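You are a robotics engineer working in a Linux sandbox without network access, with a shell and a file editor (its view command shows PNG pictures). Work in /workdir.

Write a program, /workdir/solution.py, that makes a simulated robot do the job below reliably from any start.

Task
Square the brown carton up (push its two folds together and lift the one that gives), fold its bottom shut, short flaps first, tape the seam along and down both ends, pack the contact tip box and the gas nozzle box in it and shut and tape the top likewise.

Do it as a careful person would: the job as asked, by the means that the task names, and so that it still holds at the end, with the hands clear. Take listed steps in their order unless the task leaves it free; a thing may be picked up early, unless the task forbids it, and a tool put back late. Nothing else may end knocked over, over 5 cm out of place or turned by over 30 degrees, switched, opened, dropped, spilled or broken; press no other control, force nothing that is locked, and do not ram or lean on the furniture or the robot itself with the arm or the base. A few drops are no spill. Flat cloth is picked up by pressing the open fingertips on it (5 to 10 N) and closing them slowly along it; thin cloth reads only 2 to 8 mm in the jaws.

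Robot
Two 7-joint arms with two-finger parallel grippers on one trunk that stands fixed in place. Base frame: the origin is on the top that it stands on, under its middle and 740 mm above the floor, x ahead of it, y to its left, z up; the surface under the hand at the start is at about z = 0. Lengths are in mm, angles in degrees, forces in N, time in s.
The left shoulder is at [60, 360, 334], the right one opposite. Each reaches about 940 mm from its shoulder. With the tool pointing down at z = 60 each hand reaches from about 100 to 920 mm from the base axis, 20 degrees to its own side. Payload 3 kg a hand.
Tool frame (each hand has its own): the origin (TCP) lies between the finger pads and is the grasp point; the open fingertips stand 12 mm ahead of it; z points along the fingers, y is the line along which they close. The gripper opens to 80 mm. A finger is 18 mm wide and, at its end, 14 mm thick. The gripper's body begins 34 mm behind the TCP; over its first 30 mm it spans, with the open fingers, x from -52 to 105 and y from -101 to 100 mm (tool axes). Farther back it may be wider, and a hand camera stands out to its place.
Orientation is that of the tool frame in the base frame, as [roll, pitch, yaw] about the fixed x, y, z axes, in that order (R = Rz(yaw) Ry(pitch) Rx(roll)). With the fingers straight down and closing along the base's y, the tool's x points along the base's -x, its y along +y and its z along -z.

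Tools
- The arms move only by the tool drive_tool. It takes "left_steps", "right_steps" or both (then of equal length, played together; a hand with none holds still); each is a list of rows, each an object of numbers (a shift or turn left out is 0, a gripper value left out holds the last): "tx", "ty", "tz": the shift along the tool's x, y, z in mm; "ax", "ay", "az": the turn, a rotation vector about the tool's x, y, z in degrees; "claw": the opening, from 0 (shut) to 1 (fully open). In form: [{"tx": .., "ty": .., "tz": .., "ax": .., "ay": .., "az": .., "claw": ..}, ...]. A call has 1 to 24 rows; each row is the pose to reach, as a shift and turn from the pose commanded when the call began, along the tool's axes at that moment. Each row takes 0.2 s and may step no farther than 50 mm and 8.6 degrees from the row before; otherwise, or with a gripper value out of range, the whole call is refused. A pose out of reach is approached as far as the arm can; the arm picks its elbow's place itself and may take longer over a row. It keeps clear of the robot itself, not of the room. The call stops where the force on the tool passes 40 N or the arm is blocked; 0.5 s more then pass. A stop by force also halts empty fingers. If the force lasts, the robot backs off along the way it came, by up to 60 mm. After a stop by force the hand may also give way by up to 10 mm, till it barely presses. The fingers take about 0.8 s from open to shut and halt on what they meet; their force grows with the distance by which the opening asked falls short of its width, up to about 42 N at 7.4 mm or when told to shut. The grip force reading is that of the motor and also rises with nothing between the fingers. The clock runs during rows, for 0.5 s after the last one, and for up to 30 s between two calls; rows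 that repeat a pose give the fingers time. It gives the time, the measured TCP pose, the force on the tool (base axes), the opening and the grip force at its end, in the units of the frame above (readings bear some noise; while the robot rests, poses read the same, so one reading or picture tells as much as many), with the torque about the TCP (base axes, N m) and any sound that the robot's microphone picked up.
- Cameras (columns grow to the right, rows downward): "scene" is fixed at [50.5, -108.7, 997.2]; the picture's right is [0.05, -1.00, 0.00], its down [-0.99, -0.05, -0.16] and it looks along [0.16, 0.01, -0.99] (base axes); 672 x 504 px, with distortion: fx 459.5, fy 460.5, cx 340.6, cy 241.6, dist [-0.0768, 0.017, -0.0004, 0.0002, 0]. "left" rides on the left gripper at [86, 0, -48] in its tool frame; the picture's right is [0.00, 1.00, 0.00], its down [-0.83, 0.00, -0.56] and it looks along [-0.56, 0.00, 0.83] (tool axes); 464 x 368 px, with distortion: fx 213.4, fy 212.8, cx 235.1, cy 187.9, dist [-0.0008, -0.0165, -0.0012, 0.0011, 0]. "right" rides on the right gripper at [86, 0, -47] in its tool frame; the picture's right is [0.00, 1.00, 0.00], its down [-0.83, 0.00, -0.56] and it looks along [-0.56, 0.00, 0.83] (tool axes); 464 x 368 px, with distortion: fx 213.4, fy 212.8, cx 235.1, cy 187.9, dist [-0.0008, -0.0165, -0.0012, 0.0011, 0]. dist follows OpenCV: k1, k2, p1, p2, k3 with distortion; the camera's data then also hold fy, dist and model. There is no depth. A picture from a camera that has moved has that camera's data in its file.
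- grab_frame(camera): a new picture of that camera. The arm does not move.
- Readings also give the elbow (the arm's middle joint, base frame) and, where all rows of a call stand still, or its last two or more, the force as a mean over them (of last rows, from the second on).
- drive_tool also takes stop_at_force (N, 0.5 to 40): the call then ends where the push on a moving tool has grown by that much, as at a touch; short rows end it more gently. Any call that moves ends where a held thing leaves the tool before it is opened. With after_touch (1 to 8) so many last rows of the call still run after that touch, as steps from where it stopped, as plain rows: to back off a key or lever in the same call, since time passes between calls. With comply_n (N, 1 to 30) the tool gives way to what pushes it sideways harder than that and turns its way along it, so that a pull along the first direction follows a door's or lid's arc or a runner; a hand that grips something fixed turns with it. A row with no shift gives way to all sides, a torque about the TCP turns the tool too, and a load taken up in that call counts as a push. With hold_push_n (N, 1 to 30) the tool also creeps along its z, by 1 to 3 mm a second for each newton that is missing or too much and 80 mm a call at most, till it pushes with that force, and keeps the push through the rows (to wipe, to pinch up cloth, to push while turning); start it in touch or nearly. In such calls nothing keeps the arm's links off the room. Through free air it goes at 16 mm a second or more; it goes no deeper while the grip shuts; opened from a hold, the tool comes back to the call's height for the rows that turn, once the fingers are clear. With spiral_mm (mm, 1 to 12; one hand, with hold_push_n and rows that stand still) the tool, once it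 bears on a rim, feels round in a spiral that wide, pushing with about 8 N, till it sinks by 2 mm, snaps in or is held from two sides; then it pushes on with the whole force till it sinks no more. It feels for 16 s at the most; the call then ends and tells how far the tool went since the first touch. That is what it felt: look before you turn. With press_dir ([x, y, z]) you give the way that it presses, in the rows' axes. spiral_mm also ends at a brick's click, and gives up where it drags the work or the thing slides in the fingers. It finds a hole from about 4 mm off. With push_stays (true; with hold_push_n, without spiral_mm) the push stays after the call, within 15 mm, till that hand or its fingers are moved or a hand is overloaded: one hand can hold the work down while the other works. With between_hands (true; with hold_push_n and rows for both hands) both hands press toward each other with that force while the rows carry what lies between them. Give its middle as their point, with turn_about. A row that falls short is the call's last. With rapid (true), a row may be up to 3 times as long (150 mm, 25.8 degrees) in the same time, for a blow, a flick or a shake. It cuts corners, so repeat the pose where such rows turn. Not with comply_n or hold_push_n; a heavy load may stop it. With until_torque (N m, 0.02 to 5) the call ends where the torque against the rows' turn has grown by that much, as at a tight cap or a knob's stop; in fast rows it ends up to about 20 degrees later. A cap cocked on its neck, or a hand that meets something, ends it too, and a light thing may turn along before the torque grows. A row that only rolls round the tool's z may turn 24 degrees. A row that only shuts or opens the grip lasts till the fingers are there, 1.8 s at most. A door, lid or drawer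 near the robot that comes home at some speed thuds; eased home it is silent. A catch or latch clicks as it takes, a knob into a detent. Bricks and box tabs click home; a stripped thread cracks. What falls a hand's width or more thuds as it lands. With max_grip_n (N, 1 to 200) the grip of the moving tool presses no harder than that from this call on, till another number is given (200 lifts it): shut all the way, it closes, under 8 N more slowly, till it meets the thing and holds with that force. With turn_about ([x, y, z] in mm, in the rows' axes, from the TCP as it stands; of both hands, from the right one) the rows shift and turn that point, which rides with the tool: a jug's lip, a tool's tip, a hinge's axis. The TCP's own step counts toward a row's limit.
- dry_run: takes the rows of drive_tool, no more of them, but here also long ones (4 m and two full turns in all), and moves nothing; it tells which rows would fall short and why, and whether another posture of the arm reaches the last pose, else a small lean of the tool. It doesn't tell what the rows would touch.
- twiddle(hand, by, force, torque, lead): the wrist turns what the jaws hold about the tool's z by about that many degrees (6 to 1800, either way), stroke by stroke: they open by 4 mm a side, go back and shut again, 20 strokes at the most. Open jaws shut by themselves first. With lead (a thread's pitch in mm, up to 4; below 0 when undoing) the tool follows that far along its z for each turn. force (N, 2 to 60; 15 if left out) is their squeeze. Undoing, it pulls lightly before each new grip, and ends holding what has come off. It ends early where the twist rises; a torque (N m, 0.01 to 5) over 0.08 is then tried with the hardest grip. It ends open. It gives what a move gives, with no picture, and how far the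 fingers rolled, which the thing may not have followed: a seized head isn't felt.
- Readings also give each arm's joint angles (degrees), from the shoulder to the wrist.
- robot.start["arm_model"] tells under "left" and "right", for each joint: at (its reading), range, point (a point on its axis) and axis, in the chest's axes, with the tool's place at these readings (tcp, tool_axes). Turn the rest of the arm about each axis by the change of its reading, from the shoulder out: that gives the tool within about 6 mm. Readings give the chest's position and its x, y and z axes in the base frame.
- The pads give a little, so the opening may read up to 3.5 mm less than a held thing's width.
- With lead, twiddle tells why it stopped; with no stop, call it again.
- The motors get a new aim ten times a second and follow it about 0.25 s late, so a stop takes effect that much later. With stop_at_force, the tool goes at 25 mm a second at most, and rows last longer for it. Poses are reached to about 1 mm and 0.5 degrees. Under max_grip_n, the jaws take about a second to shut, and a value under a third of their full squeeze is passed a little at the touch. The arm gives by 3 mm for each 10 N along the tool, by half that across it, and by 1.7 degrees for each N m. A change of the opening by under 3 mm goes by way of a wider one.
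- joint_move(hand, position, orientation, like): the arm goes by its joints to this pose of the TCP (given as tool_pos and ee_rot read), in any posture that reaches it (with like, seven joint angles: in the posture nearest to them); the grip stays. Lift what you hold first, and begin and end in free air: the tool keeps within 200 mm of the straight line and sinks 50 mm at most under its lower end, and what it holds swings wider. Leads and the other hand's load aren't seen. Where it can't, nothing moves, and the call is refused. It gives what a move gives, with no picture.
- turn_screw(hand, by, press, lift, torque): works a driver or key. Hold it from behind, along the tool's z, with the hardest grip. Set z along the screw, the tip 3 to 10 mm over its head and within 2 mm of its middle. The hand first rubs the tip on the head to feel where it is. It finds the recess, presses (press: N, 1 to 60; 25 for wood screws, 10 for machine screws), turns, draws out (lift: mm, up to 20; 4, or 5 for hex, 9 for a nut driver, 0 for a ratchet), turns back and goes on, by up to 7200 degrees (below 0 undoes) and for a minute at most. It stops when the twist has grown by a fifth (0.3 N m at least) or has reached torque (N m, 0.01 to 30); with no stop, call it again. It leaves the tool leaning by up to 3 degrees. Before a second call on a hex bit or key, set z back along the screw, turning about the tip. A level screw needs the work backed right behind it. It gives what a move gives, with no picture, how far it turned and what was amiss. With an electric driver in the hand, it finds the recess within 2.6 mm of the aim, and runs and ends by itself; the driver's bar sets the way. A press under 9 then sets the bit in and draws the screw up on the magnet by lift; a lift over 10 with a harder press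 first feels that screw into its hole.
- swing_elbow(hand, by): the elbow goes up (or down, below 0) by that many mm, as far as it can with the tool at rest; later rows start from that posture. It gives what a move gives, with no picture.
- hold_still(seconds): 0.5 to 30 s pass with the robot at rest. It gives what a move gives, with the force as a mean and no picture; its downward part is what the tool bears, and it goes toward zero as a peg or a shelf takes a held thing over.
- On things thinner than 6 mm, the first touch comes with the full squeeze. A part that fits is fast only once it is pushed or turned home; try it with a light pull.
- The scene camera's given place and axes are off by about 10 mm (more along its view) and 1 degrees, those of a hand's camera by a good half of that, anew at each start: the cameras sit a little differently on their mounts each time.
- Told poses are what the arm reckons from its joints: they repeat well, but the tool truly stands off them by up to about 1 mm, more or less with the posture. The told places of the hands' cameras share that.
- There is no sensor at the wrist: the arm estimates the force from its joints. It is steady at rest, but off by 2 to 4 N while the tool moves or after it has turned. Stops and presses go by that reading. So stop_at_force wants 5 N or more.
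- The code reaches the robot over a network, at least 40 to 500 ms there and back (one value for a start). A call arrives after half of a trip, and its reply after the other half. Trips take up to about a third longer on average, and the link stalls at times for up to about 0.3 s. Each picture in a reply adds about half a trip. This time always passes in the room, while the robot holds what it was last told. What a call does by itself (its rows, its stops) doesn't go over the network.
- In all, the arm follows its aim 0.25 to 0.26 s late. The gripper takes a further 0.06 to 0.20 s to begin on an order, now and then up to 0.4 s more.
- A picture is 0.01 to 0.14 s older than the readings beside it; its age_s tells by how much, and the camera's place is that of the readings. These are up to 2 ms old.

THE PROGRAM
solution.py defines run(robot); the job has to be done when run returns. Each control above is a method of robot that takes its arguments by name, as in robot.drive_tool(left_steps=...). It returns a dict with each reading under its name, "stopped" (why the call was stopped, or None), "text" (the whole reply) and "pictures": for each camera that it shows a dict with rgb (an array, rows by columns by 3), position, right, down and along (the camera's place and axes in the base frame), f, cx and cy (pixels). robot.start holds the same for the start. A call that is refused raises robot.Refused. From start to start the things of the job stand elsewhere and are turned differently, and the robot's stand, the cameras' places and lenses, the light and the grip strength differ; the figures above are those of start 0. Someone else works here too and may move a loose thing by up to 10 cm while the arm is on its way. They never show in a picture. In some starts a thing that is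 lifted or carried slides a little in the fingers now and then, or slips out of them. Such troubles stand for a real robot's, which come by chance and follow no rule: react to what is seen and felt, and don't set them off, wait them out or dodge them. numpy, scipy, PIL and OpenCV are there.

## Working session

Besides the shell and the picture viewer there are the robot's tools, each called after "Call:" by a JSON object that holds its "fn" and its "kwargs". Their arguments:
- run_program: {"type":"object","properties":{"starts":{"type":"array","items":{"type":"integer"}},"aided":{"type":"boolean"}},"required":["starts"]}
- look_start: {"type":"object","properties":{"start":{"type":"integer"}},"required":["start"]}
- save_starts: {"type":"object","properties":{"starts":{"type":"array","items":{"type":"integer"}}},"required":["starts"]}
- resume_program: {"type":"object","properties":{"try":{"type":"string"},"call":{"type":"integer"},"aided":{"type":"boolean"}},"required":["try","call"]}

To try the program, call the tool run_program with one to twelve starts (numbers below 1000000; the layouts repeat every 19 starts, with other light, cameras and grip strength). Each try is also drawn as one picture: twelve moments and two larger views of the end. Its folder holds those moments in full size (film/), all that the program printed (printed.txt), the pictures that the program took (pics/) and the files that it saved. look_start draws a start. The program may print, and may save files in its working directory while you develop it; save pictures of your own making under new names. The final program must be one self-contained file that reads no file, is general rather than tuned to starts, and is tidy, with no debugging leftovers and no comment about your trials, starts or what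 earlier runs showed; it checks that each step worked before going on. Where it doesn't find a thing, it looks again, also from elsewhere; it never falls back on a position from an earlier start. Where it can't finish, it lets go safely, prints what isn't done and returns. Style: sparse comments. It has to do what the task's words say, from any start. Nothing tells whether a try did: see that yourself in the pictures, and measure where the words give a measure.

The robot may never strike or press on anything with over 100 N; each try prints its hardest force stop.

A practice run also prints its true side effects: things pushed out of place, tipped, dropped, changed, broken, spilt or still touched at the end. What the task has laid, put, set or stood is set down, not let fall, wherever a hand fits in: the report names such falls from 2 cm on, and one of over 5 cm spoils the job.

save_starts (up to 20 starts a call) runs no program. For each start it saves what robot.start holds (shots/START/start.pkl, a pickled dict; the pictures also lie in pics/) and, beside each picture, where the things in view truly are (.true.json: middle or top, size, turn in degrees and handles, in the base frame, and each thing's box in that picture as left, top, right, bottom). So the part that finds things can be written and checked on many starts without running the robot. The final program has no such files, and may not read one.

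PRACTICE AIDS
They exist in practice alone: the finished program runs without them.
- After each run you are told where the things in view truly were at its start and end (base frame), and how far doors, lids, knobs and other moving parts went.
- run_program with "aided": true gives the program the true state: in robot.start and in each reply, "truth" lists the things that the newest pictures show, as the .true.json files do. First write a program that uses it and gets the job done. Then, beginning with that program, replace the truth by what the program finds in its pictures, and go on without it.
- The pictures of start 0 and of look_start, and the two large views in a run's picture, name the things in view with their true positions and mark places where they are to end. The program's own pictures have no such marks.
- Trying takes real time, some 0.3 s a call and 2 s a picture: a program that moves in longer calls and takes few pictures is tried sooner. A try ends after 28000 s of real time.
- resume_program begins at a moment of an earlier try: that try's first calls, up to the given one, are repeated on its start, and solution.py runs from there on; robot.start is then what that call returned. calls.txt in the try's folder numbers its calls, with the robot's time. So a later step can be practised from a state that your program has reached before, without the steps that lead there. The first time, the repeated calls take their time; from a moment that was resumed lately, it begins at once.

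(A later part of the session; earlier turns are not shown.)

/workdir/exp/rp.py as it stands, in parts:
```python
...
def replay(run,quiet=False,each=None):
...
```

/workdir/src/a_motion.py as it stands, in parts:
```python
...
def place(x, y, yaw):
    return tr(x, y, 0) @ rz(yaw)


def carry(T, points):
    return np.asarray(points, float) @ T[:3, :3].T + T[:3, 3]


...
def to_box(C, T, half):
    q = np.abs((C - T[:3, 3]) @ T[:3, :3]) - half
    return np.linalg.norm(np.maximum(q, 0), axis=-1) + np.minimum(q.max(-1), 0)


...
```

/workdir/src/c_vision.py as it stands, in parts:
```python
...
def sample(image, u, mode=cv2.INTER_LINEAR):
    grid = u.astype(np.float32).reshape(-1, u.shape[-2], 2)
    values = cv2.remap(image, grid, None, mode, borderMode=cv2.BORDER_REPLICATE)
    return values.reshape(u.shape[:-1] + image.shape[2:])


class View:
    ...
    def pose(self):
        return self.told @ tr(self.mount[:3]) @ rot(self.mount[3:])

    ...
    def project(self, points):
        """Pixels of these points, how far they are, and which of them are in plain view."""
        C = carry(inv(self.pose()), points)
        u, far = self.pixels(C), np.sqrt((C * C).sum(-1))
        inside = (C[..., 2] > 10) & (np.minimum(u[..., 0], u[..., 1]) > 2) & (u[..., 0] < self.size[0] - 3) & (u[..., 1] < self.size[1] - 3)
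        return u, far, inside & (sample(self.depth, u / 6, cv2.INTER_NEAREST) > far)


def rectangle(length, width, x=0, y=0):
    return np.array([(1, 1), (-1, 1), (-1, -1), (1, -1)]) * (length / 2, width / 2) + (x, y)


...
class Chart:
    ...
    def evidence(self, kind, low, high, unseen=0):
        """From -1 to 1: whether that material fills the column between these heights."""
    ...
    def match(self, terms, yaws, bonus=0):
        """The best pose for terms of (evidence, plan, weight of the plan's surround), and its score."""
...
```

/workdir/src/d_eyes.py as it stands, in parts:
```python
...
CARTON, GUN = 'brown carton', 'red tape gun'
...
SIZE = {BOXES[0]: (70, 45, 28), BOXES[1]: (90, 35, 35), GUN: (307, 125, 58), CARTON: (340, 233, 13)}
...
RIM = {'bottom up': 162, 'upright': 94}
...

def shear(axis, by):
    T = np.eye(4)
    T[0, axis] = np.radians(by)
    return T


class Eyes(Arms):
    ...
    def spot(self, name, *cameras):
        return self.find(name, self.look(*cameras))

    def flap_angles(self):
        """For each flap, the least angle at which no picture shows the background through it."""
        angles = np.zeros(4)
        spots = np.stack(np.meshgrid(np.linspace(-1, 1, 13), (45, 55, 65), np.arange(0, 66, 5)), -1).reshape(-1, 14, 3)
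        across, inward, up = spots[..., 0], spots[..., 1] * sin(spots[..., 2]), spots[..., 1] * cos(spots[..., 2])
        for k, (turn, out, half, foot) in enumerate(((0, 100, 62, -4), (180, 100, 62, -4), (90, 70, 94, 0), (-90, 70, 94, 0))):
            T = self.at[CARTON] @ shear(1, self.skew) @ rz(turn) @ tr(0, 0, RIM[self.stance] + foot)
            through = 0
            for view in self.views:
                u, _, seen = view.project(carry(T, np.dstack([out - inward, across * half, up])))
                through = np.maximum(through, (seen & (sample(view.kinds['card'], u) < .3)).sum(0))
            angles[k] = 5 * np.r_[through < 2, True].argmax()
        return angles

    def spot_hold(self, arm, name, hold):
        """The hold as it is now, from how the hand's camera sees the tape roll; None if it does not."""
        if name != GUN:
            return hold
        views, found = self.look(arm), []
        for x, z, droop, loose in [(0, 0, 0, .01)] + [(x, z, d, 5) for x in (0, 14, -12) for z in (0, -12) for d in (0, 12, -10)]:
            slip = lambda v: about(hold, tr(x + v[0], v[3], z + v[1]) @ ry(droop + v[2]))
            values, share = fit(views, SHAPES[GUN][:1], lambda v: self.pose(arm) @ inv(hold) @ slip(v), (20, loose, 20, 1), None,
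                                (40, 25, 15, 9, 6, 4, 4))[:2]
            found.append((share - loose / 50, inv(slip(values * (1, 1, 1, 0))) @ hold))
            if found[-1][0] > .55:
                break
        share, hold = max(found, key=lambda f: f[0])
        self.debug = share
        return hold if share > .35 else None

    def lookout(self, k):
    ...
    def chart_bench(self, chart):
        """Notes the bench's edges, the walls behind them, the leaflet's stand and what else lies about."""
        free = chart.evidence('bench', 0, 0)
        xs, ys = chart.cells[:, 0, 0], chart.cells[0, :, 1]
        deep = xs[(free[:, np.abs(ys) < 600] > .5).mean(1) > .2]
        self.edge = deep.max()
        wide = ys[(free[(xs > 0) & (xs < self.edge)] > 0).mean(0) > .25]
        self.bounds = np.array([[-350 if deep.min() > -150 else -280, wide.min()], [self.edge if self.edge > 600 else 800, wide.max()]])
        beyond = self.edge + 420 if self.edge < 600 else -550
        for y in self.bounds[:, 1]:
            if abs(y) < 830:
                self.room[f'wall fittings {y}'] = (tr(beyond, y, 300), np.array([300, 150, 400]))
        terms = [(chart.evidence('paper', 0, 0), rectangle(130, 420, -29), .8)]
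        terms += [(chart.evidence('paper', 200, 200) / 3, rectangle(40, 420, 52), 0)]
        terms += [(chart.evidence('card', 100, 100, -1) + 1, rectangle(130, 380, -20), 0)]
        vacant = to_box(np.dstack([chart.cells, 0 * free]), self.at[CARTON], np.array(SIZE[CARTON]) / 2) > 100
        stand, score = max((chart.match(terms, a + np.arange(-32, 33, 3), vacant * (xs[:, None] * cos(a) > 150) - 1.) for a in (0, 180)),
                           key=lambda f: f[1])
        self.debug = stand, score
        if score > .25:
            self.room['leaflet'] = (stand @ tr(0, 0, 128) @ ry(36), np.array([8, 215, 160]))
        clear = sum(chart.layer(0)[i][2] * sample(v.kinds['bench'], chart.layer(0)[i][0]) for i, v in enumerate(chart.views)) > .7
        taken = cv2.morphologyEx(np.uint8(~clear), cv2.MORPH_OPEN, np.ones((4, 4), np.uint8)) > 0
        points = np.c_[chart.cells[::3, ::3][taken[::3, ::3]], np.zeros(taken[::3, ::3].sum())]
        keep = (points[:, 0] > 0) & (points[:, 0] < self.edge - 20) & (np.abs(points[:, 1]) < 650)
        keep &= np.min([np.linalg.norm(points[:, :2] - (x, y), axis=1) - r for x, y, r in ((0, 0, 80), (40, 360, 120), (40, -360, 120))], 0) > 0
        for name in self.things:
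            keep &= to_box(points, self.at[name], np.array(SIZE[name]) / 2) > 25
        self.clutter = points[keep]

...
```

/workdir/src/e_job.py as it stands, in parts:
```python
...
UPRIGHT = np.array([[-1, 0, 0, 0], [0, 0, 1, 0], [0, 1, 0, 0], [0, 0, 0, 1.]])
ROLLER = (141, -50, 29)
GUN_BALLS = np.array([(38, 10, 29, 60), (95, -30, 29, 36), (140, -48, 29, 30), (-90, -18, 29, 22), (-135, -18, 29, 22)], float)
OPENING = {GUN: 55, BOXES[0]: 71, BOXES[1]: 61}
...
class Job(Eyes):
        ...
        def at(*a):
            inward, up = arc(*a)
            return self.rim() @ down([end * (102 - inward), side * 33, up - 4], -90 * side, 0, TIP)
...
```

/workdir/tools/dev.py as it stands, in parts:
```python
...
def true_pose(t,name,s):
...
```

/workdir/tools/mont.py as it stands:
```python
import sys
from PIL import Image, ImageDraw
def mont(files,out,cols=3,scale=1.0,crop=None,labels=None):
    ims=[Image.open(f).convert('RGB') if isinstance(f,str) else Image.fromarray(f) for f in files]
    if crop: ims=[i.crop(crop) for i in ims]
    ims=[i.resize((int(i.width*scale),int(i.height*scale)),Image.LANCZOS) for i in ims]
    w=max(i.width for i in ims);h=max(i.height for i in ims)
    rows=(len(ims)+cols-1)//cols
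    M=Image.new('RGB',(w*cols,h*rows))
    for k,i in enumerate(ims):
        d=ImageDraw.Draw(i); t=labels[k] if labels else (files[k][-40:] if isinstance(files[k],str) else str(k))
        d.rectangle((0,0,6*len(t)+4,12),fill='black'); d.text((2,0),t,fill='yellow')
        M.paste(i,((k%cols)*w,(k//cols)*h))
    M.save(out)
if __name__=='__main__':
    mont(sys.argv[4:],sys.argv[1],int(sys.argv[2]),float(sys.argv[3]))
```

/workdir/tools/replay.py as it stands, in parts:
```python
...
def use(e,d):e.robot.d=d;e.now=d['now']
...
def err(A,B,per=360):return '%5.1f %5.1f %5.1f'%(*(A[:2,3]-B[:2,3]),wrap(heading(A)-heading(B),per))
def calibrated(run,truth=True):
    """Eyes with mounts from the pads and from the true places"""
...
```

```bash
cd /workdir; python3 - <<'E'
p='src/d_eyes.py';s=open(p).read()
s=s.replace('''        share, hold = max(found, key=lambda f: f[0])
        self.debug = share
        return hold if share > .35 else None
''','''        share, now = max(found, key=lambda f: f[0])
        moved = np.abs(carry(hold @ inv(now), ROLLER) - ROLLER)
        self.debug = share
        return None if share < .45 else hold if moved[0] < 3 and moved[2] < 7 else now
''').replace("if found[-1][0] > .55:","if found[-1][0] > .65:")
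s=s.replace("RIM = {","ROLLER = (141, -50, 29)\nRIM = {",1)
a=s.index("        terms = [(chart.evidence('paper', 0, 0)");b=s.index("        clear = sum(")
s=s[:a]+'''        if deep.min() < -150:
            self.room['back of the bench'] = (tr(-305, 0, 130), np.array([200, 900, 130]))
        if self.edge > 600:
            terms = [(chart.evidence('paper', 0, 0), rectangle(130, 420, -29), .8),
                     (chart.evidence('paper', 200, 200) / 3, rectangle(40, 420, 52), 0),
                     (chart.evidence('card', 100, 100, -1) + 1, rectangle(130, 380, -20), 0)]
            vacant = to_box(np.dstack([chart.cells, 0 * free]), self.at[CARTON], np.array(SIZE[CARTON]) / 2) > 100
            stand, score = chart.match(terms, range(-32, 33, 3), vacant * (xs[:, None] > 150) - 1.)
            if score > .25:
                self.room['leaflet'] = (stand @ tr(0, 0, 128) @ ry(36), np.array([8, 215, 160]))
'''+s[b:]
open(p,'w').write(s)
p='src/e_job.py';s=open(p).read()
s=s.replace("ROLLER = (141, -50, 29)\n","");open(p,'w').write(s)
E
cat > exp/rp2.py <<'E'
exec(open('/workdir/tools/replay.py').read())
for run in sys.argv[1:]:
    D,e=calibrated(run,False);rng=np.random.default_rng(0);o=[]
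    for i,d in enumerate(D):
        use(e,d);name=d['what']
        if name in('hold','survey'):continue
        e.stance,e.flaps=d['stance'],d['flaps'].copy();f=e.flaps.copy();p=true_pose(d['truth'],name,e);tf=e.flaps.copy();e.flaps=f
        if p is None:continue
        e.at[name]=p@place(*rng.normal(0,[15,15,4]));ok=e.spot(name,*d['pics'])
        o.append(f"{i} {name[:3]} {e.stance[:2] if name==CARTON else ''} {''.join(c[0] for c in d['pics'])} {e.debug[1]:.2f} "+(err(e.at[name],p) if ok else 'LOST'))
        if name==CARTON and e.stance!='flat':o[-1]+=' s%.0f/%s'%(e.skew,[round(v['now']-90) for k,v in d['truth'].items() if 'right wall' in k])
    print(run,'\n'.join(' | '.join(o[k:k+3]) for k in range(0,len(o),3)),e.mounts.ravel())
E
python3 exp/rp2.py 043_start13 043_start2
```

```text
043_start13 0 con  l 0.94  -1.7  -0.6  -0.9 | 2 gas  r 0.96  -0.2   1.2   1.1 | 4 bro fl rs 0.71  -1.2   2.6   0.5
5 bro fl slr 0.90  -5.3   0.9   0.6 | 6 bro fl rs 0.79  -2.2   2.2   0.3 | 7 bro fl slr 0.88  -3.5   2.0   0.4
8 bro fl lr 0.67   0.8   0.1   1.5 | 9 bro ly slr 0.85  -2.7  -7.2   0.4 s7/[-9] | 10 bro ly s 0.93  -3.5  -4.1   0.2 s4/[-9]
11 bro bo slr 0.76  -1.6   1.8  -0.1 s1/[0] | 12 bro bo rs 0.93  -2.6   3.9   0.2 s1/[0] | 13 bro bo slr 0.93  -1.0   1.9   0.8 s3/[-3]
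14 bro bo ls 0.91  -0.4   2.4   0.6 s3/[-3] | 15 bro bo slr 0.93  -0.9   2.2   0.8 s3/[-3] | 16 bro bo slr 0.93  -0.8   2.1   0.6 s3/[-3]
17 bro bo ls 0.91  -0.4   2.2   0.3 s3/[-3] | 18 bro bo slr 0.92  -0.5   1.5   0.2 s1/[0] | 19 red  l 0.89  -1.0  -0.1  -0.2
24 bro bo slr 0.92  -0.9   1.8   0.1 s0/[0] | 25 bro bo s 0.83  -2.3   8.2   0.3 s5/[0] | 26 bro up slr 0.79  -3.0   3.5   0.2 s1/[0]
27 con  l 0.96  -1.7  -0.4  -0.4 | 28 con  lr 0.95  -1.5  -0.9  -0.7 | 29 con  l 0.96  -1.6  -1.0  -0.6
31 gas  r 0.96  -0.2   1.6   0.6 | 33 bro up slr 0.93  -1.5   2.3  -0.2 s-0/[0] | 34 bro up rs 0.94  -3.7   6.3   0.3 s0/[0]
35 bro up slr 0.92  -1.2   2.3  -0.3 s-1/[0] | 36 bro up ls 0.89  -1.2   1.3  -0.3 s-0/[0] | 37 bro up slr 0.91  -1.4   2.4  -0.2 s-0/[0]
38 bro up slr 0.93  -1.7   2.1  -0.3 s0/[0] | 39 bro up ls 0.89  -1.3   0.8  -0.6 s1/[0] | 40 bro up slr 0.93  -1.8   2.4  -0.2 s-0/[0]
41 red  l 0.90  -1.9   0.4  -0.7 [  0.6 -16.2  -9.8  -1.3  -0.5   0.1   1.3  -2.7  -1.2  -0.3   0.3   1.    4.1   2.8  -4.5   0.7   0.4  -0.3]
043_start2 0 red  r 0.89  -0.2   2.1   0.6 | 2 gas  l 0.96  -0.9  -0.2  -0.2 | 4 con  l 0.96   0.8  -1.7  -0.7
6 bro fl ls 0.71  -4.8  -2.8   1.2 | 7 bro fl slr 0.87  -1.2   2.1   0.8 | 8 bro fl lr 0.62  -3.0   3.0   1.7
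9 bro ly slr 0.89  -0.8  12.8   0.2 s-8/[-9] | 10 bro ly s 0.91  -2.0  11.3   0.0 s-9/[-9] | 11 bro bo slr 0.87  -0.3   2.5   0.5 s-0/[0]
12 bro bo ls 0.83   0.8   2.1  -1.0 s-0/[0] | 13 bro bo slr 0.93  -0.1   2.3   1.1 s3/[-3] | 14 bro bo ls 0.92   0.4   2.3   0.8 s3/[-3]
15 bro bo slr 0.93  -0.0   2.1   0.9 s3/[-3] | 16 bro bo slr 0.96   0.1   2.4   0.9 s3/[-3] | 17 bro bo ls 0.94  -1.3   0.2   0.4 s1/[-3]
18 bro bo slr 0.94   0.4   2.6   0.3 s0/[0] | 19 red  l 0.91  -0.6  -0.2  -0.0 | 24 bro bo slr 0.95  -0.4   1.9   0.1 s0/[0]
25 bro bo s 0.95  -1.5   3.4  -0.2 s-1/[0] | 26 bro up slr 0.90  -1.2   1.9   0.2 s0/[0] | 27 con  l 0.95  -0.7  -1.8  -0.3
29 gas  l 0.96  -0.9  -1.2  -0.1 | 31 bro up slr 0.97  -0.1   1.2   0.0 s1/[0] | 32 bro up ls 0.95  -2.3  -2.0  -0.4 s-0/[0]
33 bro up slr 0.97  -0.1   1.0  -0.0 s1/[0] | 34 bro up ls 0.96   0.2   1.0  -0.3 s1/[0] | 35 bro up slr 0.97  -0.4   1.4  -0.0 s0/[0]
36 bro up slr 0.97  -0.2   1.4  -0.1 s0/[0] | 37 bro up ls 0.95  -2.0  -1.5  -0.5 s-0/[0] | 38 bro up slr 0.96  -0.1   1.3  -0.1 s0/[0]
39 red  l 0.94  -1.4  -0.4   0.4 | 44 bro up slr 0.96   0.1   1.4   0.0 s0/[0] | 45 red  lr 0.91   0.5   0.7  -0.2
46 red  r 0.92  -0.6   1.0   0.2 [ 9.   0.2 -6.6 -1.3 -1.8  0.4 -3.  -4.2 -0.9  0.2 -0.7 -0.1  1.  -0.4 -4.4 -0.2  0.2 -0.4]
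```

```bash
cd /workdir; python3 - <<'E'
p='src/d_eyes.py';s=open(p).read()
s=s.replace("""def shear(axis, by):
    T = np.eye(4)
    T[0, axis] = np.radians(by)
    return T""","""def shear(axis, by):
    T = np.eye(4)
    T[0, axis] = np.radians(by)
    return tr(-74 * T[0, 2]) @ T""")
open(p,'w').write(s)
E
cat > exp/rp3.py <<'E'
exec(open('/workdir/tools/replay.py').read())
ims=[]
for run in sys.argv[1:]:
    D,e=calibrated(run,False);o=[]
    for i,d in enumerate(D):
        use(e,d);name=d['what']
        if name!=CARTON or len(d['pics'])<3 or d['stance'] not in RIM:continue
        e.stance,e.flaps=d['stance'],d['flaps'].copy();f=e.flaps.copy();p=true_pose(d['truth'],name,e);tf=e.flaps.copy();e.flaps=f
        if p is None:continue
        e.at[name]=p;ok=e.spot(name,*d['pics']);a=e.flap_angles()
        o.append(f"{i} {a.astype(int)} {tf.round().astype(int)}")
        if ((a-tf>15)&(tf<20)).any() and len(ims)<9:ims+=[np.dstack([v.kinds['card']*255]*3).astype('u1')//2+v.picture['rgb']//2 for v in e.views]
    print(run,' | '.join(o))
mont(ims,'v/a.png',3,1)
E
python3 exp/rp3.py 043_start13 043_start2 043_start1 042_start7
```

```text
043_start13 11 [ 0  0 50  0] [0 0 0 0] | 13 [55  0 70  0] [53  0  0  0] | 15 [55 50 70  0] [53 52  0  0] | 16 [65 60 70 40] [83 88 -1 42] | 18 [70 70 70 35] [86 85 42 34] | 24 [70 70 70 70] [90 90 90 90] | 26 [ 0  0 50  0] [0 0 0 1] | 33 [ 0  0 50  0] [0 0 0 1] | 35 [55  0 70  0] [52  0  0  1] | 37 [55 55 70  0] [52 52  0  1] | 38 [65 60 70 40] [86 86  0 41] | 40 [70 70 70 40] [86 86 42 40]
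043_start2 11 [ 0  5 70  0] [0 0 0 0] | 13 [55  0 70  0] [53  0  0  0] | 15 [55 55 70  0] [53 53  0  0] | 16 [60 65 70 40] [83 88  0 42] | 18 [65 65 70 30] [86 85 42 34] | 24 [70 70 70 70] [90 90 90 90] | 26 [ 0  0 50  0] [0 0 0 1] | 31 [ 0 70 70  0] [0 0 0 1] | 33 [70  5 70  0] [53  0  0  1] | 35 [70 55 70  0] [53 53  0  1] | 36 [55 60 70 40] [86 86  0 41] | 38 [65 70 70 40] [86 86 42 40] | 44 [70 70 70 70] [90 90 90 90]
043_start1 11 [ 0  0 55  5] [0 0 0 0] | 13 [55  0 70 70] [53  0  0  0] | 15 [55 55 70 70] [53 53  0  0] | 16 [70 70 70 40] [83 88  0 42] | 18 [70 70 70 35] [86 85 42 34]
042_start7 9 [ 0  0 50  0] [0 0 0 0] | 11 [55  0 70  0] [54  0  0  0] | 13 [55 55 70  0] [54 54  0  0] | 14 [70 60 70 45] [83 88 -1 42] | 16 [70 70 70 35] [86 85 41 34]
```

View /workdir/v/a.png

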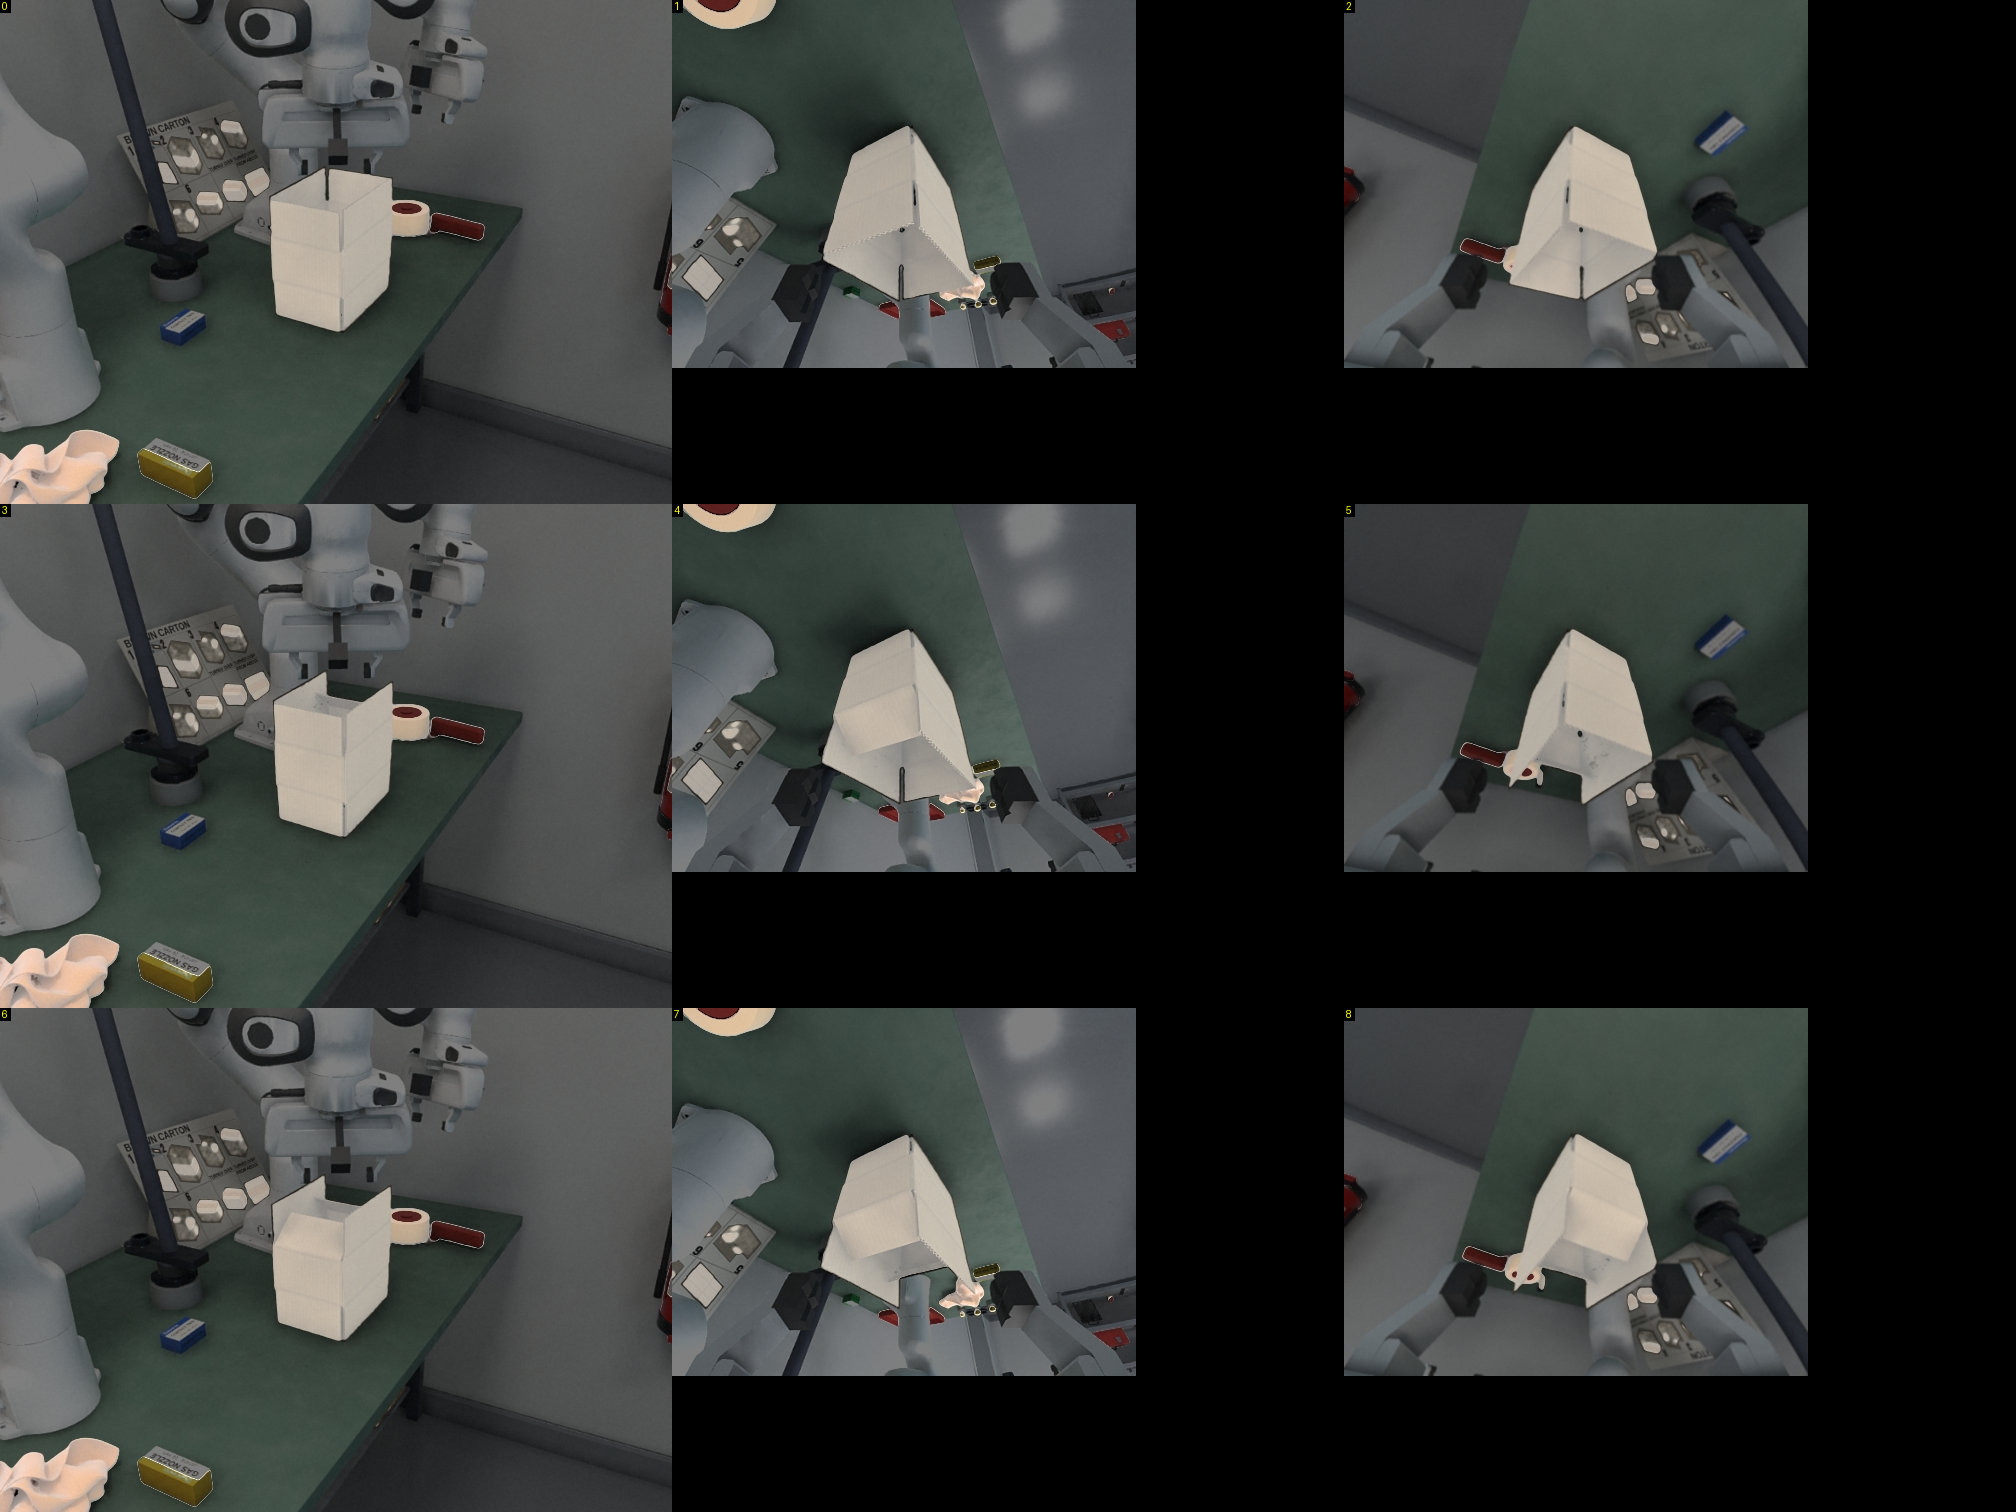

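```bash
cd /workdir; python3 - <<'E'
p='src/d_eyes.py';s=open(p).read()
s=s.replace("""                through = np.maximum(through, (seen & (sample(view.kinds['card'], u) < .3)).sum(0))""","""                card = cv2.morphologyEx(view.kinds['card'], cv2.MORPH_CLOSE, np.ones((9, 9), np.uint8))
                through = np.maximum(through, (seen & (sample(cv2.dilate(card, np.ones((4, 4), np.uint8)), u) < .3)).sum(0))""").replace("through < 2, True","through < 3, True")
open(p,'w').write(s)
E
python3 exp/rp3.py 043_start13 043_start2 043_start1 042_start7 2>&1 | head -4
```

```text
043_start13 11 [0 0 0 0] [0 0 0 0] | 13 [50  0  0  0] [53  0  0  0] | 15 [50 50  0  0] [53 52  0  0] | 16 [65 55  0 35] [83 88 -1 42] | 18 [65 60 70 25] [86 85 42 34] | 24 [70 70 70 70] [90 90 90 90] | 26 [0 0 0 0] [0 0 0 1] | 33 [0 0 0 0] [0 0 0 1] | 35 [50  0  0  0] [52  0  0  1] | 37 [50 50  0  0] [52 52  0  1] | 38 [65 55  0 30] [86 86  0 41] | 40 [65 65 70 30] [86 86 42 40]
043_start2 11 [0 0 0 0] [0 0 0 0] | 13 [50  0 70  0] [53  0  0  0] | 15 [50 50  0  0] [53 53  0  0] | 16 [55 60  0 30] [83 88  0 42] | 18 [55 55 70 25] [86 85 42 34] | 24 [65 65 70 70] [90 90 90 90] | 26 [0 0 0 0] [0 0 0 1] | 31 [0 0 0 0] [0 0 0 1] | 33 [50  0  0  0] [53  0  0  1] | 35 [55 50  0  0] [53 53  0  1] | 36 [55 55  0 30] [86 86  0 41] | 38 [55 55 70 30] [86 86 42 40] | 44 [65 65 70 70] [90 90 90 90]
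043_start1 11 [0 0 0 0] [0 0 0 0] | 13 [50  0 65  0] [53  0  0  0] | 15 [50 50 70  0] [53 53  0  0] | 16 [65 55 70 35] [83 88  0 42] | 18 [60 65 70 30] [86 85 42 34]
042_start7 9 [0 0 0 0] [0 0 0 0] | 11 [55  0  0  0] [54  0  0  0] | 13 [55 50  0  0] [54 54  0  0] | 14 [70 55  0 40] [83 88 -1 42] | 16 [70 70 70 30] [86 85 41 34]
```

```bash
cd /workdir; cat > exp/tp1.py <<'E'
exec(open('/workdir/tools/replay.py').read())
ims=[]
for run,idx in (('043_start13',(24,)),('043_start2',(24,44)),('042_start13',(21,26)),('042_start2',(25,))):
    D,e=calibrated(run,False)
    for i in idx:
        d=D[i];use(e,d);e.stance,e.flaps=d['stance'],np.full(4,90.);e.at[CARTON]=true_pose(d['truth'],CARTON,e);e.spot(CARTON,*CAMERAS);F=e.at[CARTON]@tr(0,0,RIM[e.stance])
        s,y=np.meshgrid(np.arange(-170,171.),np.arange(-74,75.),indexing='xy');P=np.dstack([s.clip(-104,104),y,np.where(abs(s)>104,104-abs(s),0)+2]);N=np.dstack([np.sign(s)*(abs(s)>104),0*s,abs(s)<=104])
        row=[]
        for v in e.views:
            u,far,seen=v.project(carry(F,P));eye=carry(inv(F),v.pose()[:3,3]);seen&=((eye-P)*N).sum(2)/far>.15
            row+=[(sample(v.rgb,u)*seen[...,None]).astype('u1')]
        w=[np.dstack([np.clip(sample(v.kinds['warmth'],v.project(carry(F,P))[0])*4,0,255)*(r.sum(2)>0)]*3).astype('u1') for v,r in zip(e.views,row)]
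        ims.append(np.hstack(row+w))
cv2.imwrite('v/a.png',np.vstack(ims)[...,::-1])
E
python3 exp/tp1.py
```

```text
(no output)
```

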